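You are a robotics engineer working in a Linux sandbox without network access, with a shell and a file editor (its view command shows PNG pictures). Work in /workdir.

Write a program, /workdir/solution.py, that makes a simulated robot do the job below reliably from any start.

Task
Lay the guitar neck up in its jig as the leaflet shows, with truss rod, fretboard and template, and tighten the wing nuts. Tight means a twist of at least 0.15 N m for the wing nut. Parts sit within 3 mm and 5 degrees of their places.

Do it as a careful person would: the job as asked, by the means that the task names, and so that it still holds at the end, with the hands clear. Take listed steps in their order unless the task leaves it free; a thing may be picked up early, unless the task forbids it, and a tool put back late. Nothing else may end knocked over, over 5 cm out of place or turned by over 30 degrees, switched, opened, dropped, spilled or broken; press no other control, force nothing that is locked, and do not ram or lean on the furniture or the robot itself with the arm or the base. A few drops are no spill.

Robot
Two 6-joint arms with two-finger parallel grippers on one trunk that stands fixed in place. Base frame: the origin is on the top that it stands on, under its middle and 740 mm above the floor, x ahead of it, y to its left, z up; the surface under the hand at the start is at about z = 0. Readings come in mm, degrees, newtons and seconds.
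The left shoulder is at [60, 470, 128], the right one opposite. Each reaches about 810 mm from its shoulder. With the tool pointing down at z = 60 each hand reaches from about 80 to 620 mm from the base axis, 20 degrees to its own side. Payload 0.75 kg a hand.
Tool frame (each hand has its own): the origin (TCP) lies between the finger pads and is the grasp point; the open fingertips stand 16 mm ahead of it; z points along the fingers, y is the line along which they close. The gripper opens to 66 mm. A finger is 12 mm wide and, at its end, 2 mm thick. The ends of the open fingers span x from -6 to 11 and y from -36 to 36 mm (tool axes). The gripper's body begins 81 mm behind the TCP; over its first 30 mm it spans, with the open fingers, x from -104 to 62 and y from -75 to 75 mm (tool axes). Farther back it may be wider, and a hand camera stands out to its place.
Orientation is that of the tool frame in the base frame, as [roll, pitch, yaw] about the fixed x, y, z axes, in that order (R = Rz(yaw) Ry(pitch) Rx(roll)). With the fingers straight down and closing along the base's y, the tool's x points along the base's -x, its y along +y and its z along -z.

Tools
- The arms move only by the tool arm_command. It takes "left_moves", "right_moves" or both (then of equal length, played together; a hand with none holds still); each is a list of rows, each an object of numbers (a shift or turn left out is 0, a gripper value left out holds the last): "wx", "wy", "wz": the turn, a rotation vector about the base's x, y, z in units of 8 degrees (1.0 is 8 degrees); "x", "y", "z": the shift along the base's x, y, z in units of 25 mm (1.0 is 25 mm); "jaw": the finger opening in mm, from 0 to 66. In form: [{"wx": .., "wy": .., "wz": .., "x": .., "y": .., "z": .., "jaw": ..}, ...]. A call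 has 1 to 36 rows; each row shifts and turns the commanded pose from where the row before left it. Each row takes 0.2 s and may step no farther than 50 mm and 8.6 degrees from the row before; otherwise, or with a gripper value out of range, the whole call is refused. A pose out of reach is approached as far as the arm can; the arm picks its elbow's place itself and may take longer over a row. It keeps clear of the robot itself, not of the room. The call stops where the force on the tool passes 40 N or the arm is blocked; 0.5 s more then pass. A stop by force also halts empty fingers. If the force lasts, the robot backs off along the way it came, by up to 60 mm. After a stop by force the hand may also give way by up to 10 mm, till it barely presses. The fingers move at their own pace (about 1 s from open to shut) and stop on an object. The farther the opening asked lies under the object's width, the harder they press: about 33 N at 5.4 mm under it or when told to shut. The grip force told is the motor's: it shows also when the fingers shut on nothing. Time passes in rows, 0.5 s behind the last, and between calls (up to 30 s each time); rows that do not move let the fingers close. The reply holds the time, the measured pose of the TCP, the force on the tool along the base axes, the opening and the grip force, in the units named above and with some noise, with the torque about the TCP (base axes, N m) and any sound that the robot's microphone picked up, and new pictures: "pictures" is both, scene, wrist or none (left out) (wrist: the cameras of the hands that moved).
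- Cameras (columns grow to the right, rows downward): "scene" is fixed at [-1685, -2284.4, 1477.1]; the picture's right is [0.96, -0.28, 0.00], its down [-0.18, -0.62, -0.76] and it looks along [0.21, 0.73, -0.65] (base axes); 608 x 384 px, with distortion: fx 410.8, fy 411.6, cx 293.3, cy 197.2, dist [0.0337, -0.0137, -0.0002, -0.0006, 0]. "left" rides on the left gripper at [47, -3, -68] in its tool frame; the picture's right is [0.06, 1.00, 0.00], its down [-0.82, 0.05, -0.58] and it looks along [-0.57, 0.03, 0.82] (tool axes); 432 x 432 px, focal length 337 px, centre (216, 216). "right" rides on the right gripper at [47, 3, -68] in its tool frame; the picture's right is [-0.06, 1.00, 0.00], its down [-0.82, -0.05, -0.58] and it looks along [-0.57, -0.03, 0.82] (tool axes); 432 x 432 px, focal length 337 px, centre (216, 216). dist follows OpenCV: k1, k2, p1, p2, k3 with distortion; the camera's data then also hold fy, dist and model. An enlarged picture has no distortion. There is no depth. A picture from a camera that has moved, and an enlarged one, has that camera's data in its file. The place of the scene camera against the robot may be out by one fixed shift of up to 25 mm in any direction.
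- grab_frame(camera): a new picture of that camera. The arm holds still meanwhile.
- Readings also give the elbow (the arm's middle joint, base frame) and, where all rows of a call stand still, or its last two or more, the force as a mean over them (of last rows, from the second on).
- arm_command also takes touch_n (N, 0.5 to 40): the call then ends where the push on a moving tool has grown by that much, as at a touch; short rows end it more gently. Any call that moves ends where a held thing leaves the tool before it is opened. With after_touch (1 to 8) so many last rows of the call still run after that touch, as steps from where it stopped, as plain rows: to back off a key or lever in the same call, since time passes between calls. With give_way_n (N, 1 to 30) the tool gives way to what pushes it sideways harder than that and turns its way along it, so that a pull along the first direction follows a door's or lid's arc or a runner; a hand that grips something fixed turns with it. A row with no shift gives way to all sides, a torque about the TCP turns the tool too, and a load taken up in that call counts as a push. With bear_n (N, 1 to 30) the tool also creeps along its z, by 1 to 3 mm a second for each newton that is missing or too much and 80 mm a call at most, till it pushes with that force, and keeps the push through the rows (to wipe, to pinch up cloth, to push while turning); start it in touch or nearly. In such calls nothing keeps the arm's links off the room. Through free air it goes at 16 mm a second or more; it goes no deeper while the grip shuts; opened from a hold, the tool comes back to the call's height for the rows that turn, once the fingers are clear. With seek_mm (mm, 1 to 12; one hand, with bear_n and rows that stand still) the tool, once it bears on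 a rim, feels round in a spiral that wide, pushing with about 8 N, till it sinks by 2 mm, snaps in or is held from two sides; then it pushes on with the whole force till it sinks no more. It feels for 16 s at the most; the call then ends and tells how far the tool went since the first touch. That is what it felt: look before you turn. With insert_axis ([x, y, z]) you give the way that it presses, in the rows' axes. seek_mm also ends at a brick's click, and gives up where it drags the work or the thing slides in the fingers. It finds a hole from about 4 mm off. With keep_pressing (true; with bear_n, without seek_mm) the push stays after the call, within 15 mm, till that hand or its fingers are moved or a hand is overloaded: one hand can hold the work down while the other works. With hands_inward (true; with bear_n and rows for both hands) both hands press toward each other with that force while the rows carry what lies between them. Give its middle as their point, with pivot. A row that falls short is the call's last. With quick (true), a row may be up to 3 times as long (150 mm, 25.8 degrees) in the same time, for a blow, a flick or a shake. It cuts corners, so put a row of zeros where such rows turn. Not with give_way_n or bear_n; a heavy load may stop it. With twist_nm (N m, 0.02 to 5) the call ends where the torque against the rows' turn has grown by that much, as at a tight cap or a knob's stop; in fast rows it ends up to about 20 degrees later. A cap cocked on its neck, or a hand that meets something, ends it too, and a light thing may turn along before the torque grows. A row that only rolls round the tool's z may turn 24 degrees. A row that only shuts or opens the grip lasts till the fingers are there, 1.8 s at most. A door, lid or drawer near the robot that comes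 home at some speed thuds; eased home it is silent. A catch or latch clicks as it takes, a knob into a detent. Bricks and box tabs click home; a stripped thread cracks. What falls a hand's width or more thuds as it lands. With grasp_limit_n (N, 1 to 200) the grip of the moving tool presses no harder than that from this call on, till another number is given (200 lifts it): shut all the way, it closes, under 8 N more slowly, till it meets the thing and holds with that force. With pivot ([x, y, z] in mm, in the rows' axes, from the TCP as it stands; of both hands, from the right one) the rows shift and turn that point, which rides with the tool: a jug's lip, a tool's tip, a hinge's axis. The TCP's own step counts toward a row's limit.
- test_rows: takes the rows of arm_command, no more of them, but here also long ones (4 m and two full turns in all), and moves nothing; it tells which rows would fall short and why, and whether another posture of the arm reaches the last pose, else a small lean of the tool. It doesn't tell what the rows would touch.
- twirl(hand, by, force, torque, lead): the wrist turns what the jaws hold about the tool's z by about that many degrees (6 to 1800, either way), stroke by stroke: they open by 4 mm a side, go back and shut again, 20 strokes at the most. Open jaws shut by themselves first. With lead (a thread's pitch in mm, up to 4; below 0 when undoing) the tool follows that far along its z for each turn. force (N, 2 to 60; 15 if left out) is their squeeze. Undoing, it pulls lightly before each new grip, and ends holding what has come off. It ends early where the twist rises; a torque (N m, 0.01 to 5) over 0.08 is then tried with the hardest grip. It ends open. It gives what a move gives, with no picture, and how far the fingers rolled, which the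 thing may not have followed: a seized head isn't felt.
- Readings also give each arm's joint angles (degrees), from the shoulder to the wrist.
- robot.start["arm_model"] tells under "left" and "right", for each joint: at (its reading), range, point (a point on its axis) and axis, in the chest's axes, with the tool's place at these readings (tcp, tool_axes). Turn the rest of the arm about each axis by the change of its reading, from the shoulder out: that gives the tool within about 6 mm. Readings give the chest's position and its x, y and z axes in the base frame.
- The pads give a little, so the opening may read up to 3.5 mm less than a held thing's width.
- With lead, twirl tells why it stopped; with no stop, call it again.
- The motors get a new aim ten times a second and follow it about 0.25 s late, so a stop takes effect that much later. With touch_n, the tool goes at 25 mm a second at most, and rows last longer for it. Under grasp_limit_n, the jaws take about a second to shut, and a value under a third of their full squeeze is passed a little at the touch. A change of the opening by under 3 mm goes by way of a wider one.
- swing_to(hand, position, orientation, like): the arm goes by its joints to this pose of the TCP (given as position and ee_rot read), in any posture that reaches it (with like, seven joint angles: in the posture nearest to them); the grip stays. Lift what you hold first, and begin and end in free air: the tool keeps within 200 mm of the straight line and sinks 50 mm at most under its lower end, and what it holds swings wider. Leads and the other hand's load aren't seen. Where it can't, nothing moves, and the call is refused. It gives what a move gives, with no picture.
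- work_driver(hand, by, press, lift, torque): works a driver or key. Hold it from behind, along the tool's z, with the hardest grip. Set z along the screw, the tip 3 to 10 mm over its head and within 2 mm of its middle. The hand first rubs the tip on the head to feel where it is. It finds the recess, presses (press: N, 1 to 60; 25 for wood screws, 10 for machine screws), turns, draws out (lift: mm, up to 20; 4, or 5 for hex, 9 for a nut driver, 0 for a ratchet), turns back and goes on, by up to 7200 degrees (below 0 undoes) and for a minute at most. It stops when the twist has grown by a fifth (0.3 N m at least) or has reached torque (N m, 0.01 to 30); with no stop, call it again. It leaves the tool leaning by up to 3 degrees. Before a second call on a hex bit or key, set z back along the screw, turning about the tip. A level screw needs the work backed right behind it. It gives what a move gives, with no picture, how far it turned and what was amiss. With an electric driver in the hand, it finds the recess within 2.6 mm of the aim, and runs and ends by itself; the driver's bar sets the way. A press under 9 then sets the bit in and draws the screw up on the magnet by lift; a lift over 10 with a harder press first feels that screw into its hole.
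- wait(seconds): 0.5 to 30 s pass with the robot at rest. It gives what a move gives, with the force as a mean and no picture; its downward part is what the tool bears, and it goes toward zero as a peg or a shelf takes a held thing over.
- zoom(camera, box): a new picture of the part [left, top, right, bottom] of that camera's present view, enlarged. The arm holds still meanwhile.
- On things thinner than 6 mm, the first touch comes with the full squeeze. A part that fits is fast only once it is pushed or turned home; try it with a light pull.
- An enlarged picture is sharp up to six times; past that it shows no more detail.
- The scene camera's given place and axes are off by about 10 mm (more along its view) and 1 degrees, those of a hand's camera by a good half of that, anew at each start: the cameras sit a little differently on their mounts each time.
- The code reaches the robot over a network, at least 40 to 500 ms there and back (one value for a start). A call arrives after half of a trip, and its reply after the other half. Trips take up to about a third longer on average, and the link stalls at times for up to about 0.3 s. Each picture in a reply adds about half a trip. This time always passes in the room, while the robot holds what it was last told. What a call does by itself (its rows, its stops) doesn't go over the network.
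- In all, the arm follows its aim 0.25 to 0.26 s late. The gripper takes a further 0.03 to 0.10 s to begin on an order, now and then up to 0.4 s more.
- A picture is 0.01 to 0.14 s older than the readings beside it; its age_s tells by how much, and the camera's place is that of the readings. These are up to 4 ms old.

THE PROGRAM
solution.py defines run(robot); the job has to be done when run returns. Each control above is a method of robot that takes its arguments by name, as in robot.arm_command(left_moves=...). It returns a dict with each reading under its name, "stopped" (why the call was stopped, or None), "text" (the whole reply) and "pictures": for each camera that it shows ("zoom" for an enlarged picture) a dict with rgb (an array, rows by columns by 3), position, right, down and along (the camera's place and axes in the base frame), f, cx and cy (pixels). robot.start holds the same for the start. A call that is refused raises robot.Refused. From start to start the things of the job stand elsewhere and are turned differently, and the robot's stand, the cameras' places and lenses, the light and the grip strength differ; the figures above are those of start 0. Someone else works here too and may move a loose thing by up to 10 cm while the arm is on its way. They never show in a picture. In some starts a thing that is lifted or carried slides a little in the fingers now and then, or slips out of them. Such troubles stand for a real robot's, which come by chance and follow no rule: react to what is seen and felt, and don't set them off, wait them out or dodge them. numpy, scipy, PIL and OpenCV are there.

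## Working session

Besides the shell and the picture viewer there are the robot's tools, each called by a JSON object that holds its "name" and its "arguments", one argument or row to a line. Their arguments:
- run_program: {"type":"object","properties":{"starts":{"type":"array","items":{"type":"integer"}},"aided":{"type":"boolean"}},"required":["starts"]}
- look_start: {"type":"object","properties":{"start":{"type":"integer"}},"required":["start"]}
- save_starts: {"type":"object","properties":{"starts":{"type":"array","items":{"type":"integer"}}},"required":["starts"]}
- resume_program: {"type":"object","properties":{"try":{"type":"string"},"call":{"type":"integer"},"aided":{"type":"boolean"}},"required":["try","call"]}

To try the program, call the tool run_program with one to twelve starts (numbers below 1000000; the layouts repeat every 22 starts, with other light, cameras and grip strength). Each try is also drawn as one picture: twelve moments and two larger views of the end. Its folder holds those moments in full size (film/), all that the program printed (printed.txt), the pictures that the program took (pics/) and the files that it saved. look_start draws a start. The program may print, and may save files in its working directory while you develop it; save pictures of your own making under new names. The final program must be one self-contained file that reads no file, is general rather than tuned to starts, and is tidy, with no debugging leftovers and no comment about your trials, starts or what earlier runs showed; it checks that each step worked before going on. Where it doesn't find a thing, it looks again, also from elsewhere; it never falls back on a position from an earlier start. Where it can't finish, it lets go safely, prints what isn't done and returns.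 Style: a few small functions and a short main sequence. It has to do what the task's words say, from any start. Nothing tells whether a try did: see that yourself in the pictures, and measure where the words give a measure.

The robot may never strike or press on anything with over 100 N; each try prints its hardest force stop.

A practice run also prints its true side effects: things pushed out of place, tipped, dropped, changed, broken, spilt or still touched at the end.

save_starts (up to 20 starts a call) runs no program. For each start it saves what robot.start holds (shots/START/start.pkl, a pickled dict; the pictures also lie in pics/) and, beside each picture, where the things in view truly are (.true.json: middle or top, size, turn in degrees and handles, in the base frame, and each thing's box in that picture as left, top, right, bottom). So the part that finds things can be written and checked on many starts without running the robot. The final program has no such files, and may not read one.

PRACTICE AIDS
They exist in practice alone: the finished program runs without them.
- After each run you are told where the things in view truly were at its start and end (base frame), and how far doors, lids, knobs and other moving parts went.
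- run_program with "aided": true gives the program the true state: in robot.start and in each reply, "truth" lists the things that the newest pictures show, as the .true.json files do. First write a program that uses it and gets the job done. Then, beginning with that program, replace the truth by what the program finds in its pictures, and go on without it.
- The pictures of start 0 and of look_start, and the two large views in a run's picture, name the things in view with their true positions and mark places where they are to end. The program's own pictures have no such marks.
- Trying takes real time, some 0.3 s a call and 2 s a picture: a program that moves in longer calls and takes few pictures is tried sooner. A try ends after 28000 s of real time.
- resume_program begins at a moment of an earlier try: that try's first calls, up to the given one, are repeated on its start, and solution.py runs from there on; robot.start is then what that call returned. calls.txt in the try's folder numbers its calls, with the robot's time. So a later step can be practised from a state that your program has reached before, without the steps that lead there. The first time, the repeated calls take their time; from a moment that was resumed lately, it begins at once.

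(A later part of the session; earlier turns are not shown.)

View /workdir/pics/a.png

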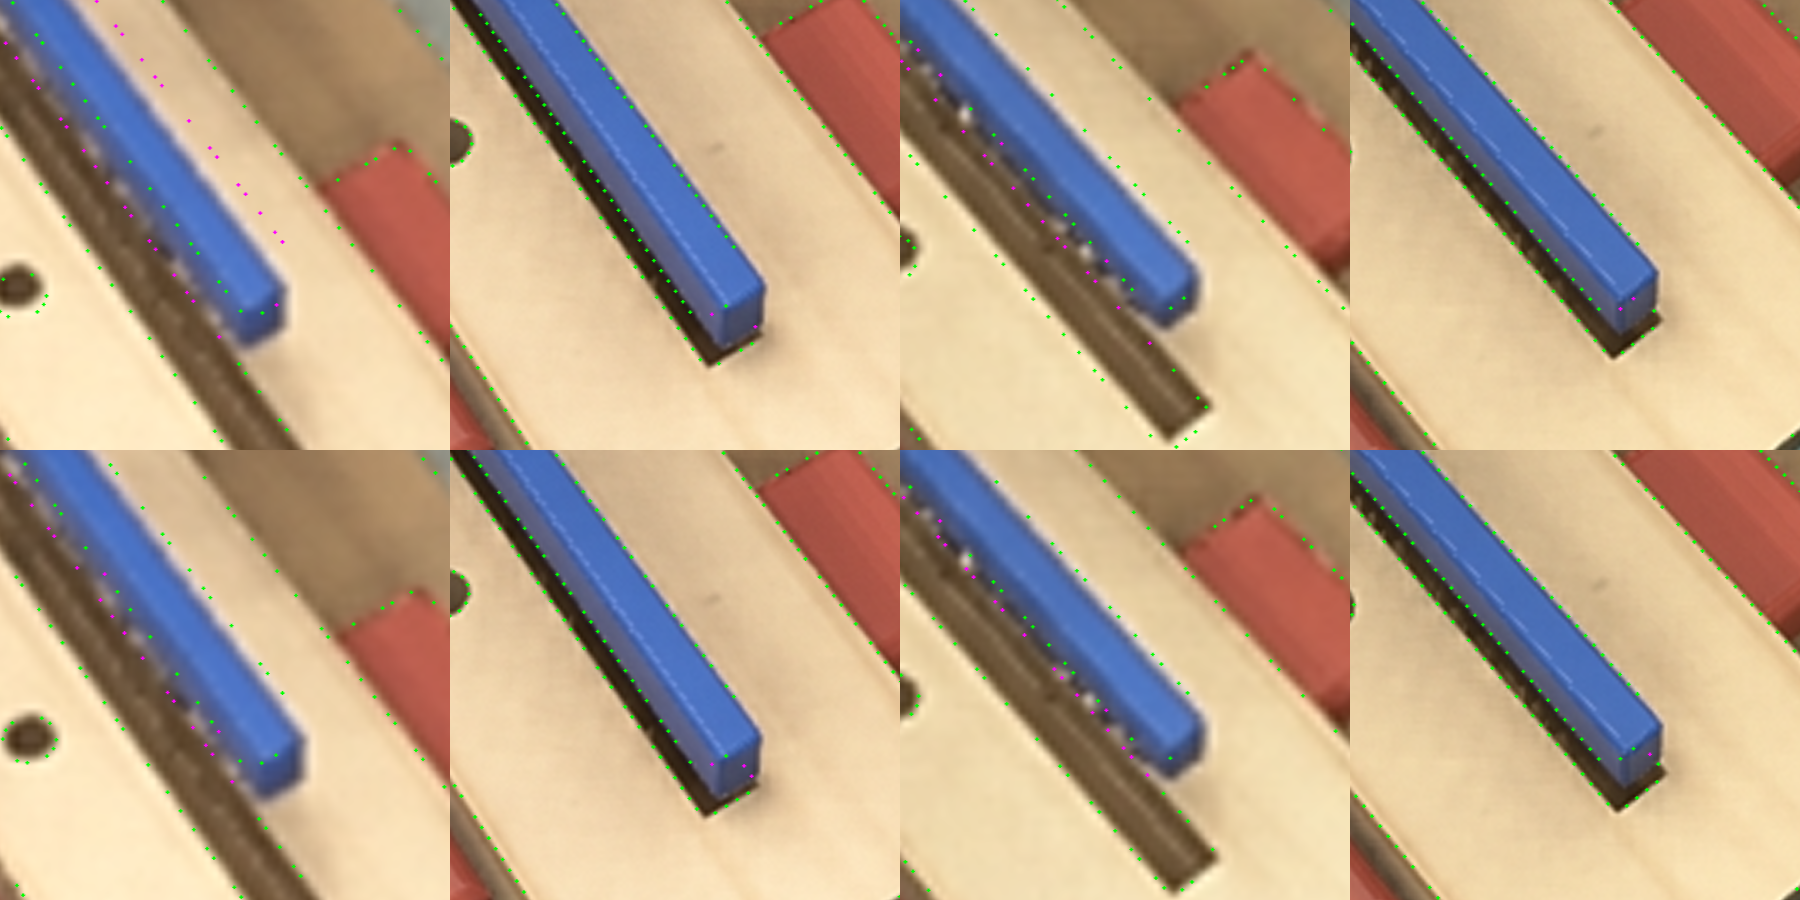

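```bash
cd /workdir && wc -l src/* && cat build.sh && cat src/a_geometry.py src/b_shapes.py
```

```text
  128 src/a_geometry.py
  233 src/b_shapes.py
  242 src/c_vision.py
  146 src/d_world.py
  228 src/e_arm.py
   91 src/f_find.py
  154 src/g_take.py
  201 src/h_place.py
   91 src/i_nuts.py
   77 src/j_main.py
 1591 total
#!/bin/bash
# usage: build.sh [extra dev files]
cd /workdir; python3 - "$@" <<'P'
import glob,sys
parts=[open(f).read().strip('\n') for f in sorted(glob.glob('src/[a-z]_*.py'))+sys.argv[1:]]
open('solution.py','w').write('\n\n\n'.join(parts)+'\n')
P
python3 -m py_compile solution.py && wc -l solution.py
"""Lays a guitar neck up in its jig.

The hand cameras match edge models of the parts. One Kalman filter holds the places of the parts, on the bench
or in a hand, together with the errors of the arms' readings and of the cameras' mounts. Lengths are in mm.
"""
import copy
from collections import namedtuple
from itertools import islice, product

import cv2
import numpy as np
from scipy.linalg import block_diag, eigvalsh
from scipy.spatial import ConvexHull
from scipy.spatial.transform import Rotation

inv, norm = np.linalg.inv, np.linalg.norm
SIDE = {'left': 1, 'right': -1}
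OTHER = {'left': 'right', 'right': 'left'}


class Trouble(Exception):
    """A step cannot be finished."""


# ---------------------------------------------------------------- poses and kinematics

def rot(axes, degrees):
    return Rotation.from_euler(axes, degrees, degrees=True).as_matrix()


def pose(position, turn=np.eye(3)):
    T = np.eye(4)
    T[:3, :3], T[:3, 3] = turn, position
    return T


def flat(x, y, z, yaw=0):
    return pose([x, y, z], rot('z', yaw))


def raised(T, height):
    return flat(0, 0, height) @ T


def yaw_of(T):
    return np.degrees(np.arctan2(T[1, 0], T[0, 0]))


def tilt_of(T):
    return np.degrees(np.arccos(np.clip(T[2, 2], -1, 1)))


def apply(T, points):
    return np.asarray(points, float) @ T[:3, :3].T + T[:3, 3]


def moved(T, twist):
    """T shifted by twist[:3] and turned about its own origin by the rotation vector twist[3:]."""
    return pose(T[:3, 3] + twist[:3], cv2.Rodrigues(np.array(twist[3:6], float))[0] @ T[:3, :3])


def twist_to(T, start):
    return np.r_[T[:3, 3] - start[:3, 3], Rotation.from_matrix(T[:3, :3] @ start[:3, :3].T).as_rotvec()]


def lever(A, B):
    """Turns a twist about the origin of A into the same twist about the origin of B."""
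    L = np.eye(6)
    L[:3, 3:] = np.cross(np.eye(3), B[:3, 3] - A[:3, 3]).T
    return L


def spread(shift, turn):
    """Standard deviations of a twist, from mm and degrees."""
    return np.r_[np.broadcast_to(shift, 3), np.radians(np.broadcast_to(turn, 3))]


DOWN = pose([0, 0, 0], np.diag([-1., 1, -1]))
JOINTS = [0, 1, 3, 4, 5, 6]


class Chain:
    """Kinematics of one arm, in degrees."""

    def __init__(self, start, hand):
        model, chest = start['arm_model'][hand], np.array(start['chest position'])
        self.home, self.limits, self.points, axes = (np.array(model[key], float)[JOINTS]
                                                     for key in ('at', 'range', 'point', 'axis'))
        self.points += chest
        self.axes = axes / norm(axes, axis=1, keepdims=True)
        self.tool = pose(model['tcp'] + chest, Rotation.from_matrix(np.transpose(model['tool_axes'])).as_matrix())

    def forward(self, q):
        """The tool's pose and its twist per degree of each joint."""
        T, axes, points = np.eye(4), [], []
        for axis, point, angle in zip(self.axes, self.points, np.radians(q - self.home)):
            axes.append(T[:3, :3] @ axis)
            points.append(apply(T, point))
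            R = cv2.Rodrigues(axis * angle)[0]
            T = T @ pose(point - R @ point, R)
        T = T @ self.tool
        return T, np.radians(np.hstack([np.cross(axes, T[:3, 3] - points), axes]).T)

    def guess(self, T):
        q = np.r_[self.home[0], 15, 90, 0, 75, 0]
        now, then = (X[:3, 3] - 200 * X[:3, 2] - self.points[0] for X in (self.tool, T))
        q[0] += np.degrees(np.arctan2(np.cross(now, then) @ self.axes[0], now[:2] @ then[:2]))
        F, J = self.forward(q)
        q[5] = yaw_of(inv(F) @ T) * np.sign(J[3:, 5] @ F[:3, 2])
        return q

    def inverse(self, T, seed=None):
        """Joint angles for a pose, and by how many mm they miss it."""
        q = self.guess(T) if seed is None else np.array(seed, float)
        weights = np.r_[1, 1, 1, 200, 200, 200]
        for _ in range(30):
            F, J = self.forward(q)
            miss, J = twist_to(T, F) * weights, J * weights[:, None]
            if norm(miss) < .01:
                break
            step = np.linalg.solve(J.T @ J + .01 * np.eye(6), J.T @ miss)
            q += step * min(1, 20 / abs(step).max())
            q[:5] = np.clip(q[:5], *self.limits[:5].T)
        if seed is None:
            q[5] = (q[5] + 180) % 360 - 180
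        return q, norm(miss)


# ---------------------------------------------------------------- what the parts look like

# Mean and spread of log(red / green), log(blue / green) and log brightness, all against the bench.
COLOURS = dict(
    bench=([0, 0, 0], [.04, .04, .25]), wood=([.2, -.2, 0], [.035, .045, .25]),
    pine=([.255, -.31, -.05], [.035, .055, .25]), maple=([.13, -.13, .33], [.04, .05, .17]),
    red=([.62, -.05, -.15], [.17, .08, .3]), teal=([-.2, .06, .08], [.06, .04, .25]),
    blue=([-.35, .58, -.28], [.13, .17, .3]), brown=([.22, -.05, -.45], [.06, .05, .22]),
    white=([.04, .04, .42], [.04, .04, .17]), orange=([.44, -.65, -.1], [.07, .14, .3]),
    brass=([.3, -.95, -.3], [.17, .45, .7]), steel=([0, .03, 0], [.08, .12, .8]),
    black=([.03, .03, -1.5], [.1, .12, .45]))
COLOUR = {name: k for k, name in enumerate(COLOURS)}
COLOUR_MEAN, COLOUR_SPREAD = np.float32(list(COLOURS.values())).transpose(1, 0, 2)
METALS = [COLOUR['steel'], COLOUR['brass']]
RIM, CREASE, HOLE, ROUND = range(4)


def rectangle(x, y, length, width):
    return [(x + i * length / 2, y + j * width / 2) for i, j in ((-1, -1), (1, -1), (1, 1), (-1, 1))]


def circle(x, y, radius, corners=16):
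    return [(x + radius * np.cos(a), y + radius * np.sin(a)) for a in np.arange(corners) * 2 * np.pi / corners]


class Shape:
    """Edge points, coloured spots and convex solids of a part. Its origin lies in its underside."""

    def __init__(self):
        self.edges = np.zeros((0, 14))    # point, outward, tangent, way to the opposite edge, colour, kind
        self.spots = np.zeros((0, 5))     # point, colour, weight (below 0: must not have that colour)
        self.solids = []

    def line(self, a, b, outward, colour, kind=RIM, depth=(0, 0, 0)):
        a, b = np.array(a, float), np.array(b, float)
        count = max(1, int(norm(b - a) / 1.5 - .77))
        rest = np.r_[outward, (b - a) / norm(b - a), depth, COLOUR[colour], kind]
        rows = np.c_[np.linspace(a, b, count + 2)[1:-1], np.tile(rest, (count, 1))]
        self.edges = np.vstack([self.edges, rows])

    def outline(self, corners, z, colour, kind=RIM, depth=0, skip=(), frame=np.eye(3)):
        corners = np.c_[corners, np.full(len(corners), z)] @ frame.T
        for k, (a, b) in enumerate(zip(corners, np.roll(corners, -1, 0))):
            if k not in skip:
                outward = np.cross(b - a, frame[:, 2]) / norm(b - a) * (-1 if kind == HOLE else 1)
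                self.line(a, b, outward, colour, kind, frame[:, 2] * depth)

    def solid(self, corners, low, high, frame=np.eye(3)):
        self.hull(np.array([(*corner, z) for corner in corners for z in (low, high)]) @ frame.T)

    def hull(self, points):
        self.solids.append(np.unique(ConvexHull(points).equations.round(5), axis=0))

    def slab(self, corners, low, high, colour, skip=()):
        """A flat piece that is told by its upper edges."""
        self.outline(corners, high, colour, CREASE, low - high, skip)

    def lump(self, corners, low, high, colour, skip=(), frame=np.eye(3)):
        """A piece that is told by its silhouette."""
        self.outline(corners, high, colour, RIM, low - high, skip, frame)
        self.outline(corners, low, colour, RIM, high - low, skip, frame)
        self.solid(corners, low, high, frame)

    def cylinder(self, a, b, radius, colour):
        for side in (radius, -radius):
            self.line(a, b, (0, 0, 0), colour, ROUND, (side, 0, 0))

    def paint(self, points, colour, weight=1):
        self.spots = np.vstack([self.spots, [(*point, COLOUR[colour], weight) for point in points]])

    def paint_rims(self, colour, count, inside=3, outside=6, weight=1):
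        """Spots just inside and outside the upper edges of that colour."""
        rows = self.edges[(self.edges[:, 12] == COLOUR[colour]) & (self.edges[:, 13] < HOLE) & (self.edges[:, 11] <= 0)]
        rows = rows[np.linspace(0, len(rows) - 1, count).astype(int)]
        self.paint(rows[:, :3] - inside * rows[:, 3:6], colour, weight)
        self.paint(rows[:, :3] + outside * rows[:, 3:6], colour, -.7 * weight)


JIG_TOP, NECK_THICK, HEAD_THICK, BOARD_THICK, BAR_THICK, BLOCK_THICK, REST_TOP = 17.8, 21.8, 15.8, 6, 16, 18, 12
STUD_TOP, PIN_LENGTH = 74.5, 26
STUDS = [(-205, 46), (-205, -46), (-5, 46), (-5, -46)]
PIN_HOLES = [(-302.5, 16), (82.5, -14)]
PEGS = [(165.5, 0), (243.5, 10)]
NECK_X, BOARD_X, TEMPLATE_X = 2.4, -93, 229.5
INLAYS = [(199, 222, 19, -14.9), (131.35, 151.7, 19.6, -15.6), (71.1, 89.6, 20.4, -17.2), (17.6, 34, 20.9, -17.7),
          (-30.2, -15.5, 21.4, -18.2), (-92.2, -79.9, 21.9, -18.6), (-144.4, -134, 22.4, -19.5),
          (-174.3, -165.25, 22.6, -19), (-201.1, -193, 22.9, -19.4)]
TEMPLATE = [(-86, -23), (-74, -23.7), (-40, -35.8), (24, -18.6), (78.5, -1.2), (86.2, 10.6), (72, 23), (22, 24.8),
            (-28, 30.7), (-46, 34.2), (-64, 26.2), (-86, 23.2)]
WING = [(7, 2), (12, 5), (17, 13.5), (16.5, 18), (11.5, 18), (5, 10)]
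HUB = (7.1, 9.9, 3.1)


def jig_shape():
    s = Shape()
    s.slab(rectangle(0, 0, 699.8, 124.4), 0, JIG_TOP - .8, 'wood')
    s.solid(rectangle(0, 0, 699.8, 124.4), 0, JIG_TOP)
    stops = [(338.5, 0, 15.6, 40), (-335.9, 0, 19.8, 40)]
    stops += [(x, y * side, 30, width) for x, y, width in ((-290.1, 37.3, 15.5), (100, 35.4, 18.8)) for side in (1, -1)]
    for stop in stops:
        s.lump(rectangle(*stop), JIG_TOP, JIG_TOP + 8.3, 'red')
    for x, y in STUDS:
        s.cylinder((x, y, JIG_TOP + 6), (x, y, STUD_TOP - 2), 3, 'steel')
        s.outline(circle(x, y, 2.8, 10), STUD_TOP - .6, 'steel', depth=-9)
        s.outline(circle(x, y, 7), JIG_TOP + 2, 'steel', depth=-2)
    s.paint_rims('wood', 70)
    s.paint_rims('red', 30, 5, 7, 2)
    return s


def neck_shape():
    s = Shape()
    shaft = [(-327.5, -28.9), (142.5, -24.45), (142.5, 24.45), (-327.5, 28.9)]
    head = [(142.5, -24.45), (167.4, -42), (327.5, -42), (327.5, 42), (167.4, 42), (142.5, 24.45)]
    s.slab(shaft, 0, NECK_THICK, 'maple')
    s.slab(head, 0, HEAD_THICK, 'teal', skip=[5])
    s.solid(shaft, 0, NECK_THICK)
    s.solid(head, 0, HEAD_THICK)
    slot = [(-309.2, 5.3), (-282.1, 5.3), (-282.1, 3.65), (123.5, 3.65)]
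    s.outline([(x, -y) for x, y in slot] + slot[::-1], NECK_THICK, 'maple', HOLE)
    for x, y in PIN_HOLES:
        s.outline(circle(x, y, 3.33), NECK_THICK, 'maple', HOLE)
    for x, y in PEGS:
        s.cylinder((x, y, HEAD_THICK + 1), (x, y, 25), 3, 'steel')
        s.outline(circle(x, y, 3, 10), 25, 'steel', depth=-9)
    s.paint_rims('maple', 50, 5)
    s.paint_rims('teal', 30, 5)
    return s


def rod_shape():
    s = Shape()
    s.lump(rectangle(12, 0, 404, 5.6), 0, 8.6, 'blue', skip=[3])
    s.cylinder((-213, 0, 4.5), (-191, 0, 4.5), 4.4, 'brass')
    s.outline(circle(0, 4.5, 4.4), -214, 'brass', depth=24, frame=rot('xz', [90, 90]))
    s.paint_rims('blue', 60, 2.8, 9)
    s.paint([(x, 0, 8.6) for x in (-209, -202, -195)], 'bench', -5)
    s.paint([(x, 0, 8.6) for x in (-209, -202, -195, 220, 226)], 'blue', -3)
    s.paint([(x, 0, 8.6) for x in (-220, -226, 220, 226)], 'bench', 2)
    return s


def board_shape():
    s = Shape()
    corners = [(-232.5, -27), (232.5, -22.5), (232.5, 22.5), (-232.5, 27)]
    s.slab(corners, 0, BOARD_THICK, 'brown')
    s.solid(corners, 0, BOARD_THICK)
    for x, y in PIN_HOLES:
        s.outline(circle(x - BOARD_X, y, 3.32), BOARD_THICK, 'brown', HOLE)
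    for start, end, base, tip in INLAYS:
        s.outline([(start, tip), (end, base), (start, base)], BOARD_THICK, 'white')
        s.paint([(start + (end - start) / 3, y, BOARD_THICK) for y in (7, 14)], 'white', 2)
    s.paint_rims('brown', 60)
    return s


def template_shape():
    s = Shape()
    s.slab(TEMPLATE, 0, BOARD_THICK, 'white')
    s.solid(TEMPLATE, 0, BOARD_THICK)
    for x, y in ((-64, 0), (14, 10)):
        s.outline(circle(x, y, 6.4), BOARD_THICK, 'red')
        s.paint([(*p, BOARD_THICK) for p in circle(x, y, 4.7, 4)], 'red', 2)
    s.paint_rims('white', 50)
    return s


def bar_shape():
    s = Shape()
    s.slab(rectangle(0, 0, 24, 116), 0, BAR_THICK, 'orange')
    s.solid(rectangle(0, 0, 24, 116), 0, BAR_THICK)
    for y in (46, -46):
        s.outline(circle(0, y, 3.83), BAR_THICK, 'orange', HOLE)
    s.paint_rims('orange', 40, 4, 12)
    return s


def block_shape():
    s = Shape()
    s.slab(rectangle(0, 0, 32, 90), 0, BLOCK_THICK, 'pine')
    s.solid(rectangle(0, 0, 32, 90), 0, BLOCK_THICK)
    s.paint_rims('pine', 40, 4, 12)
    return s


def pin_shape():
    s = Shape()
    s.cylinder((0, 0, 1.5), (0, 0, PIN_LENGTH - 1.5), 3, 'brass')
    for z, depth in ((PIN_LENGTH - .9, -20), (.9, 20)):
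        s.outline(circle(0, 0, 2.8, 24), z, 'brass', depth=depth)
    s.solid(circle(0, 0, 2.8, 8), .5, PIN_LENGTH - .5)
    s.paint([(0, 0, z) for z in range(12, 26, 2)], 'brass')
    s.paint([(*p, z) for p in circle(0, 0, 8, 6) for z in (14, 24)], 'brass', -.4)
    return s


def nut_shape():
    s = Shape()
    radius, height, bore = HUB
    s.lump(circle(0, 0, radius), 0, height, 'steel')
    s.outline(circle(0, 0, bore), height, 'steel', HOLE)
    for yaw in (0, 180):
        s.lump(WING, -1.75, 1.75, 'steel', skip=[len(WING) - 1], frame=rot('xz', [90, yaw]))
    s.paint([(0, 0, height - 1)], 'black', 5)
    s.paint([(*p, height) for p in circle(0, 0, 5.5, 6)], 'steel', .5)
    s.paint([(x * side, 0, z) for x, z in ((10, 10), (13, 13), (14.5, 17)) for side in (1, -1)], 'steel')
    s.paint([(x, y * side, 8) for x, y in ((-14, 13), (0, 17), (14, 13)) for side in (1, -1)], 'steel', -1)
    s.paint([(26 * side, 0, 14) for side in (1, -1)], 'steel', -1)
    s.paint([(*p, 0) for p in circle(0, 0, 28, 8)], 'bench', .4)
    return s


def finger_shape(opening):
    """Both fingers in the tool's frame, with the edges that the hand's camera sees."""
    s = Shape()
    for side in (1, -1):
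        ridge_tip, ridge, tip_near, tip_far, far, root = (np.array([x, (y + opening / 2) * side, z]) for x, y, z in (
            (7.4, 2.2, 17), (14.75, 17.5, -19), (6.45, 0, 17), (-2.35, 0, 17), (-19, 4.6, -29), (20, 6, -45)))
        s.line(ridge_tip, ridge, (0, 0, 1), 'black')
        s.line(tip_far, tip_near, (0, -side, 0), 'black')
        s.line(far, tip_far, (0, -side, 0), 'black')
        s.hull([ridge_tip, 2 * ridge - ridge_tip, tip_near, tip_far, 1.4 * far - .4 * tip_far, root])
    return s


SHAPES = dict(jig=jig_shape(), neck=neck_shape(), rod=rod_shape(), board=board_shape(), template=template_shape(),
              bar=bar_shape(), block=block_shape(), pin=pin_shape(), nut=nut_shape())


def kind_of(part):
    return part.split()[0]
```

```bash
cd /workdir && cat src/c_vision.py src/d_world.py
```

```text
# ---------------------------------------------------------------- matching shapes to pictures

def log_colours(rgb):
    logs = np.log(np.float32(rgb) + 4)
    return np.dstack([logs[..., 0] - logs[..., 1], logs[..., 2] - logs[..., 1], logs.mean(-1)])


def bench_colour(images):
    """The commonest near-grey colour."""
    pixels = np.vstack([log_colours(cv2.blur(rgb, (3, 3))).reshape(-1, 3) for rgb in images])
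    pixels = pixels[(pixels[:, 2] > 4.3) & (pixels[:, 2] < 5.45)]
    counts = cv2.GaussianBlur(np.histogram2d(*pixels[:, :2].T, bins=60, range=[[-.3, .3]] * 2)[0], (0, 0), 2)[:38]
    peak = np.array(np.unravel_index(counts.argmax(), counts.shape)) / 100 - .295
    return np.float32(np.median(pixels[abs(pixels[:, :2] - peak).max(1) < .05], 0))


def misfit(seen, colours):
    """Squared distance of pixels from these colours; where the picture is burnt out the hue counts less."""
    slack = COLOUR_SPREAD[colours] + seen[..., 3:] * np.float32([.1, .03, .05])
    return (((seen[..., :3] - COLOUR_MEAN[colours]) / slack) ** 2).sum(-1)


class Picture:
    """A hand camera's picture, with the state of the arm that took it."""

    def __init__(self, data, hand, joints, opening, bench):
        self.hand, self.joints, self.fingers = hand, joints, finger_shape(opening)
        self.f, self.centre, self.size = data['f'], np.array([data['cx'], data['cy']]), len(data['rgb'])
        rgb = cv2.GaussianBlur(np.float32(data['rgb']), (0, 0), .6)
        self.colours = np.dstack([log_colours(rgb) - bench, np.clip(rgb.max(-1) / 10 - 24.2, 0, 1)])
        grey = (abs(self.colours[..., :2]).max(-1) < .04) & (abs(self.colours[..., 2]) < .5)
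        if grey.mean() > .05:
            self.colours[..., 2] -= .7 * np.median(self.colours[grey, 2])
        self.maps = {}

    def project(self, points):
        return points[..., :2] / np.maximum(points[..., 2:], 1) * self.f + self.centre

    def slopes(self, points, origin):
        """Pixels by which points move, per twist about origin."""
        shift = np.dstack([np.tile(np.eye(2), (len(points), 1, 1)), -points[:, :2] / points[:, 2:]])
        shift *= self.f / points[:, 2:, None]
        return np.dstack([shift, np.cross((points - origin)[:, None], shift)])

    def classes(self):
        """Per pixel, how much it looks like each material. Steel is told by grey detail, black by a dark dot."""
        likely = np.exp(-misfit(self.colours[..., None, :], slice(None)) / 2) / COLOUR_SPREAD.prod(1)
        likely[..., COLOUR['steel']] /= 10
        shares = likely / (likely.sum(-1, keepdims=True) + .05)
        for alike in ([COLOUR['wood'], COLOUR['pine']], [COLOUR['white'], COLOUR['maple']]):
            shares[..., alike] = shares[..., alike].sum(-1, keepdims=True)
        light = np.ascontiguousarray(self.colours[..., 2])
        detail = light - (cv2.medianBlur(np.uint8(np.clip(light * 50 + 150, 0, 255)), 41) / 50 - 3)
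        grey = np.exp(-(norm(cv2.blur(self.colours[..., :2], (5, 5)), axis=-1) / .14) ** 4)
        shares[..., COLOUR['steel']] = grey * np.clip(cv2.blur(abs(detail), (3, 3)) / .15 - .3, 0, 1)
        filled = cv2.morphologyEx(light, cv2.MORPH_CLOSE, cv2.getStructuringElement(cv2.MORPH_ELLIPSE, (17, 17)))
        shares[..., COLOUR['black']] = np.clip((filled - light) / .5 - .4, 0, 1)
        robot = cv2.morphologyEx(np.uint8(light < -.8), cv2.MORPH_OPEN, np.ones((19, 19), np.uint8))
        return np.float32((shares - .3) * (cv2.dilate(robot, np.ones((9, 9), np.uint8)) == 0)[..., None])

    def likeness(self, pixels, colours, blur=0):
        """How much the pixels look like these colours: from -0.3 to 0.7, and 0 where they cannot be seen."""
        if not self.maps:
            self.maps[0] = np.pad(self.classes(), ((1, 1), (1, 1), (0, 0)))
        if blur not in self.maps:
            self.maps = {0: self.maps[0], blur: cv2.blur(self.maps[0], (blur, blur), borderType=cv2.BORDER_REPLICATE)}
        cells = np.clip(pixels + 1, 0, self.size + 1).astype(int)
        return self.maps[blur][cells[..., 1], cells[..., 0], colours]


def hidden(points, solids):
    """Which points, in the camera's frame, lie behind a solid."""
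    ends = points * (1 - 4 / norm(points, axis=1, keepdims=True))
    behind = np.zeros(len(points), bool)
    for planes in solids:
        rate = ends @ planes[:, :3].T + 1e-9
        cut = -planes[:, 3] / rate
        behind |= np.where(rate < 0, cut, 0).max(1) < np.where(rate > 0, cut, 1).min(1).clip(None, 1)
    return behind


def visible_edges(picture, shape, T, solids):
    """The shape's edge points that show when it lies at T in the camera's frame, some 4 px apart."""
    rows = shape.edges
    point, (outward, tangent, depth) = apply(T, rows[:, :3]), (rows[:, k:k + 3] @ T[:3, :3].T for k in (3, 6, 9))
    kind, colour = rows[:, 13], rows[:, 12].astype(int)
    curved = kind == ROUND
    across = np.cross(tangent[curved], point[curved])
    outward[curved] = across / norm(across, axis=1, keepdims=True) * rows[curved, 9:10]
    point[curved] += outward[curved]
    pixel = picture.project(point)
    normal = (picture.project(point + tangent / 10) - pixel)[:, ::-1] * [1, -1]
    normal *= np.sign(((picture.project(point + outward / 10) - pixel) * normal).sum(1))[:, None]
    normal /= norm(normal, axis=1, keepdims=True) + 1e-9
    flank = ((picture.project(point + depth) - pixel) * normal).sum(1)
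    shows = (flank < .7) | curved | (kind == CREASE) & (flank > 3.5)
    k = np.flatnonzero(shows & (point[:, 2] > 20) & (abs(pixel - picture.size / 2) < picture.size / 2 - 4).all(1))
    cell = np.c_[pixel[k] // 4, (np.arctan2(*normal[k].T) * 2 / np.pi + .3) % 4 // 1] @ [1, 500, 250000]
    k = k[np.unique(cell, return_index=True)[1]]
    k = k[~hidden(point[k], solids)]
    darker = (kind == CREASE) & (flank > 1) | (kind == HOLE)
    return pixel[k], normal[k], picture.slopes(point[k], T[:3, 3]), colour[k], darker[k]


def find_edges(picture, pixel, normal, colour, darker, reach):
    """Along each normal: how well each step of colour suits the edge, and how far out it lies."""
    steps = np.arange(-reach - 3, reach + 3.01, .5)
    grid = pixel[:, None] + normal[:, None] * steps[:, None] - .5
    along = (normal[:, ::-1] * [1, -1])[:, None]
    seen = sum(cv2.remap(picture.colours, *np.float32(grid + along * k).transpose(2, 0, 1), cv2.INTER_LINEAR,
                         borderMode=cv2.BORDER_REPLICATE) for k in (-1, 0, 1)) / 3

    def at(values, shift):
        return values[:, 6 + shift:len(steps) - 6 + shift]

    strange, seen = misfit(seen, colour[:, None]), seen[..., :3]
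    rgb = np.exp(seen @ np.float32([[2, -1, -1], [-1, -1, 2], [3, 3, 3]]) / 3)
    slope = norm(at(rgb, 1) - at(rgb, -1), axis=-1)
    before, after = np.roll(slope, 1, 1), np.roll(slope, -1, 1)
    contrast = norm((at(seen, 3) - at(seen, -3)) * [2, 2, 1], axis=-1)
    leaves = np.where(darker[:, None], at(seen, 4)[..., 2] < at(seen, -4)[..., 2] - .08,
                      (at(strange, 4) > at(strange, -4) + 1.5) | np.isin(colour, METALS)[:, None])
    merit = ((slope >= before) & (slope > after) & leaves) * np.clip(contrast / .3 - .3, 0, 1)
    merit /= 1 + (np.minimum(at(strange, -4), at(strange, -6)) / 12) ** 3
    merit[:, [0, -1]] = 0
    fraction = (before - after) / 4 / np.minimum(before - 2 * slope + after, -1e-6)
    return merit, steps[6:-6] + np.clip(fraction, -.3, .3), at(seen, 0)[..., 2].max(1) < -.95


def rough_fit(picture, shape, T, prior, solids, blur):
    """The twist, drawn from the prior, that best puts the shape's spots on their colours."""
    points = apply(T, shape.spots[:, :3])
    shows = (points[:, 2] > 30) & ~hidden(points, solids)
    shows &= (abs(picture.project(points) - picture.size / 2) < .6 * picture.size).all(1)
    points, colours, weights = points[shows], shape.spots[shows, 3].astype(int), shape.spots[shows, 4]
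    pixel, slopes = picture.project(points), picture.slopes(points, T[:3, 3])
    mean, cov, random = np.zeros(6), prior, np.random.default_rng(0)
    for blur in [b for b in (25, 17, 11, 7) if b <= blur] + [5, 5, 5]:
        tries = random.multivariate_normal(mean, cov, 1500, check_valid='ignore')
        score = picture.likeness(pixel + np.tensordot(tries, slopes, (1, 2)), colours, blur) @ weights
        best = tries[np.argsort((tries @ inv(prior) * tries).sum(1) / 4 - score)[:50]]
        mean, cov = best.mean(0), np.cov(best.T) * 1.5
    return mean


def fit(picture, shape, T, prior, solids):
    """Fits a shape expected at T. Gives the information on its twist (matrix and vector) and the share of the edges
    that agree, taken in the direction where it is least; None if too little of the shape should show."""
    slopes = visible_edges(picture, shape, T, solids)[2]
    if len(slopes) < 12:
        return None
    doubt = np.sqrt(np.percentile((slopes @ prior * slopes).sum(2).max(1), 80))
    twist, reach = np.zeros(7), np.clip(2.5 * doubt + 2, 4, 44)
    if doubt > 6 and len(shape.spots):
        twist[:6], reach = rough_fit(picture, shape, T, prior, solids, doubt * 1.5), 12
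    stiffness = block_diag(inv(prior), 6)       # the seventh unknown is by how many px all edges seem to swell
    for reach in np.geomspace(reach, 3, 2 + int(np.log2(reach / 3))).round():
        pixel, normal, both_ways, colour, darker = visible_edges(picture, shape, moved(T, twist), solids)
        if len(pixel) < 12:
            return None
        merit, offset, covered = find_edges(picture, pixel, normal, colour, darker, reach)
        slopes, rows = np.c_[np.einsum('ni,nij->nj', normal, both_ways), ~darker], np.arange(len(pixel))
        offset += (slopes[:, :6] @ twist[:6])[:, None]
        for width in np.geomspace(reach / 1.5, reach / 4, 4):
            weight = merit / (1 + ((offset - (slopes @ twist)[:, None]) / width) ** 2) ** 2
            pick = weight.argmax(1)
            matrix, vector = (slopes.T * weight[rows, pick]) @ slopes, slopes.T @ (weight * offset)[rows, pick]
            twist = np.linalg.solve(matrix + stiffness, vector)
    agree = (merit[rows, pick] > .15) & (abs(offset[rows, pick] - slopes @ twist) < 1.5)
    if (agree | ~covered).sum() < 12:
        return None
    floor = 2 * np.einsum('nij,nik->jk', both_ways, both_ways) / len(pixel) + 1e-3 * np.eye(6)
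    share = eigvalsh(*(slopes[k, :6].T @ slopes[k, :6] + floor for k in (agree, agree | ~covered)))[0]
    share = min(share, agree.mean() * 2)
    swell = matrix[:6, 6] / (matrix[6, 6] + stiffness[6, 6])
    return matrix[:6, :6] - np.outer(swell, matrix[6, :6]), vector[:6] - swell * vector[6], share


def sweep(picture, shape, T, prior, yaws, solids):
    """Tries a small shape at each of these turns about its z and at every likely shift across the view. Gives the best
    share of its edges that lie on steps of brightness, with that shift in pixels and that turn."""
    slopes = picture.slopes(T[None, :3, 3], T[:3, 3])[0]
    doubt = slopes @ prior @ slopes.T + np.eye(2)
    span = int(min(3.5 * np.sqrt(doubt.diagonal().max()), 14 * picture.f / T[2, 3]))
    shifts = np.dstack(np.meshgrid(*[np.arange(-span, span + 1)] * 2))
    light = np.ascontiguousarray(picture.colours[..., 2])
    steps = abs(np.dstack([cv2.Sobel(light, -1, 1, 0), cv2.Sobel(light, -1, 0, 1)]) @ np.float32(circle(0, 0, 1)[:8]).T)
    steps = cv2.blur(np.clip((steps - 2 * np.roll(steps, 4, -1)) / .3 - .3, 0, 1), (3, 3))
    steps, best = np.pad(steps.transpose(2, 0, 1), ((0, 0), (span, span), (span, span))), (0, None, None)
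    for yaw in yaws:
        pixel, normal = visible_edges(picture, shape, T @ flat(0, 0, 0, yaw), solids)[:2]
        directions = np.int32(np.round(np.arctan2(normal[:, 1], normal[:, 0]) * 8 / np.pi)) % 8
        score = -(shifts @ inv(doubt) * shifts).sum(2) / 250
        for (u, v), direction in zip(np.int32(pixel), directions):
            score += steps[direction, v:v + len(score), u:u + len(score)] / max(len(pixel), 30)
        if score.max() > best[0]:
            best = score.max(), shifts.reshape(-1, 2)[score.argmax()], yaw
    return best


def mosaic(views, grid, layers, blur):
    """For each (height, colour), a map over the grid of x and y of how well it suits the sharpest picture."""
    maps, best = {layer: np.zeros(grid.shape[:2], np.float32) for layer in layers}, np.zeros(grid.shape[:2])
    for picture, camera in views:
        for k, (z, colour) in enumerate(layers):
            points = apply(inv(camera), np.dstack([grid, np.full(best.shape, z)]))
            pixels = picture.project(points)
            if k == 0:
                sharpness = picture.f * (camera[2, 3] - z) / norm(points, axis=-1) ** 3
                better = (sharpness > best) & (points[..., 2] > 30) & (picture.likeness(pixels, 0) != 0)
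                best[better] = sharpness[better]
            maps[z, colour][better] = picture.likeness(pixels[better], int(colour), blur)
    return maps


def search(views, shape, height, area):
    """Where in the area (low x, low y, high x, high y) a shape may lie level at that height: a list of (score, pose),
    best first. A full match scores about 1."""
    spots, weights = shape.spots, shape.spots[:, 4] / (np.where(shape.spots[:, 4] > 0, .7, -.3) @ shape.spots[:, 4])
    radius = norm(spots[:, :2], axis=1).max()
    cell = np.clip(radius / 30, 1.5, 3.5)
    margin = int(radius / cell) + 2
    xs, ys = (np.arange(area[k] - margin * cell, area[k + 2] + margin * cell, cell) for k in (0, 1))
    layers = [(round(height + z), colour) for z, colour in spots[:, 2:4]]
    maps = mosaic(views, np.dstack(np.meshgrid(xs, ys, indexing='ij')), sorted(set(layers)), 3)
    rows, columns = len(xs) - 2 * margin, len(ys) - 2 * margin
    best, best_yaw = np.full((rows, columns), -1.), np.zeros((rows, columns))
    for yaw in np.arange(0, 360, min(12, 130 * cell / radius)):
        score = np.zeros((rows, columns), np.float32)
        cells = np.int32(np.round(spots[:, :2] @ rot('z', yaw)[:2, :2].T / cell)) + margin
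        for (i, j), layer, weight in zip(cells, layers, weights):
            cv2.scaleAdd(maps[layer][i:i + rows, j:j + columns], weight, score, score)
        best_yaw[score > best] = yaw
        best = np.maximum(best, score)
    found, apart = [], int(22 / cell)
    while len(found) < 10 and best.max() > 0:
        i, j = np.unravel_index(best.argmax(), best.shape)
        found.append((best[i, j], flat(xs[i + margin], ys[j + margin], height, best_yaw[i, j])))
        best[max(i - apart, 0):i + apart, max(j - apart, 0):j + apart] = 0
    return found


# ---------------------------------------------------------------- where things are

OFFSET_SPREAD = np.array([.6, 1.5, 2.5, 1.5, 2, 3])      # degrees between the joints and their readings
PLAY_SPREAD = np.array([.06, .1, .15, .15, .2, .15])     # the part of that which changes with posture and load
GOOD = .35                                               # share of edges that makes a match


def given_mount(hand):
    return pose([47, -2.8 * SIDE[hand], -68], rot('xyz', [-35.07, 0, 90 - 3.41 * SIDE[hand]]))


class World:
    """A tree of frames (bench, hands, cameras, parts) with one covariance over all their errors."""

    def __init__(self, chains, joints):
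        self.chains, self.joints = chains, joints
        self.value, self.parent, self.slot, self.cov = {}, {}, {}, np.zeros((0, 0))
        self.empty_spots, self.homes = [], {}       # where a search went wrong; the places each part was taken from
        for hand in SIDE:
            self.put((hand, 'offset'), np.zeros(6), OFFSET_SPREAD)
            self.put((hand, 'play'), np.zeros(6), PLAY_SPREAD)
            self.put((hand, 'camera'), given_mount(hand), spread(5, .6), hand)

    def put(self, name, value, deviations, parent=None):
        """Enters a thing, or forgets what was known of it."""
        if name not in self.slot:
            self.slot[name] = slice(len(self.cov), len(self.cov) + 6)
            self.cov = np.pad(self.cov, (0, 6))
        self.value[name], self.parent[name] = value, parent
        self.cov[self.slot[name]] = self.cov[:, self.slot[name]] = 0
        self.loosen(name, deviations)

    def loosen(self, name, deviations, axes=np.eye(3)):
        axes = block_diag(axes, axes)
        self.cov[self.slot[name], self.slot[name]] += axes * np.square(deviations) @ axes.T

    def snapshot(self):
        return copy.deepcopy((self.value, self.parent, self.slot, self.cov, self.joints))

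    def restore(self, snapshot):
        self.value, self.parent, self.slot, self.cov, self.joints = snapshot

    def parts(self):
        return [name for name in self.value if isinstance(name, str)]

    def offsets(self, hand):
        return self.value[hand, 'offset'] + self.value[hand, 'play']

    def follow(self, hand, joints):
        """Takes new joint readings; the farther the arm went, the less of its play is still known."""
        keep, slot = np.exp(-norm(joints - self.joints[hand]) / 40 - .01), self.slot[hand, 'play']
        self.joints[hand] = joints
        self.value[hand, 'play'] *= keep
        self.cov[slot] *= keep
        self.cov[:, slot] *= keep
        self.loosen((hand, 'play'), PLAY_SPREAD * np.sqrt(1 - keep ** 2))

    def frame(self, name):
        """A thing's pose in the base frame, and its twist per error of the state."""
        slopes = np.zeros((6, len(self.cov)))
        if name is None:
            return np.eye(4), slopes
        if name in SIDE:
            T, J = self.chains[name].forward(self.joints[name] + self.offsets(name))
            slopes[:, self.slot[name, 'offset']] = slopes[:, self.slot[name, 'play']] = J
            return T, slopes
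        base, slopes = self.frame(self.parent[name])
        T = base @ self.value[name]
        slopes = lever(base, T) @ slopes
        slopes[:, self.slot[name]] += block_diag(base[:3, :3], base[:3, :3])
        return T, slopes

    def relative(self, name, to):
        (T, slopes), (base, base_slopes) = self.frame(name), self.frame(to)
        return inv(base) @ T, block_diag(base[:3, :3], base[:3, :3]).T @ (slopes - lever(base, T) @ base_slopes)

    def __getitem__(self, name):
        return self.frame(name)[0]

    def attach(self, name, parent):
        """From now on the thing moves with that parent."""
        self.value[name], slopes = self.relative(name, parent)
        self.parent[name], change = parent, np.eye(len(self.cov))
        change[self.slot[name]] = slopes
        self.cov = change @ self.cov @ change.T

    def learn(self, slopes, matrix, vector):
        gain = self.cov @ slopes.T @ inv(matrix @ slopes @ self.cov @ slopes.T + np.eye(len(matrix)))
        step = gain @ vector
        self.cov -= gain @ matrix @ slopes @ self.cov
        self.cov = (self.cov + self.cov.T) / 2
        for name, value in self.value.items():
            self.value[name] = moved(value, step[self.slot[name]]) if value.ndim == 2 else value + step[self.slot[name]]

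    def assume(self, name, to, T, deviations):
        """Takes it as known that a thing lies at T against another."""
        now, slopes = self.relative(name, to)
        self.learn(slopes, np.diag(deviations ** -2.), twist_to(T, now) / deviations ** 2)

    def solids(self, picture, part):
        """All that can hide a part's edges, as planes in the camera's frame; other things count a little larger."""
        camera = self[picture.hand, 'camera']
        things = [(SHAPES[kind_of(name)], name) for name in self.parts()] + [(picture.fingers, picture.hand)]
        growth = {name: 2.5 for name in self.parts() if self.parent[name] == part} | {part: -.3, self.parent[part]: -.8}
        views = [(shape, inv(self[name]) @ camera, growth.get(name, .8)) for shape, name in things]
        return [planes @ view - [0, 0, 0, grow] for shape, view, grow in views for planes in shape.solids]

    def match(self, picture, name, shape, solids):
        """Learns from a shape in a picture. Gives the share of its edges found, or None if too few should show."""
        T, slopes = self.relative(name, (picture.hand, 'camera'))
        noise = np.diag(spread(.12, .04) ** 2)
        result = fit(picture, shape, T, slopes @ self.cov @ slopes.T + noise, solids)
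        if result is None:
            return None
        matrix, vector, share = result
        if share > GOOD:
            damping = inv(np.eye(6) + matrix @ noise)
            self.learn(slopes, damping @ matrix, damping @ vector)
        return share

    def see(self, picture, parts=None):
        """Learns from the parts in a picture but for the nuts, the large and well-known ones first."""
        self.follow(picture.hand, picture.joints)
        parts = parts or [part for part in self.parts() if kind_of(part) != 'nut']
        parts = sorted(parts, key=lambda part: list(SHAPES).index(kind_of(part)))
        return {part: self.match(picture, part, SHAPES[kind_of(part)], self.solids(picture, part)) for part in parts}

    def see_nut(self, picture, nut, doubt):
        """Learns where a nut is and how it is turned, upright or in the fingers. Tells whether it shows."""
        self.see(picture)
        before, held = self.snapshot(), self.parent[nut] in SIDE
        self.loosen(nut, doubt)
        T, slopes = self.relative(nut, (picture.hand, 'camera'))
        prior = slopes @ self.cov @ slopes.T + np.diag(spread(0 if held else 3, 0) ** 2)
        yaws = range(-24, 25, 3) if held else range(-88, 90, 4)
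        score, shift, yaw = sweep(picture, SHAPES['nut'], T, prior, yaws, self.solids(picture, nut))
        if score > GOOD:
            self.learn(picture.slopes(apply(T, [(0, 0, 10)]), T[:3, 3])[0] @ slopes, np.eye(2), shift)
            self.value[nut] = self.value[nut] @ flat(0, 0, 0, yaw)
        else:
            self.restore(before)
        return score > GOOD

    def camera_of(self, picture):
        tool = self.chains[picture.hand].forward(picture.joints + self.value[picture.hand, 'offset'])[0]
        return tool @ self.value[picture.hand, 'camera']
```

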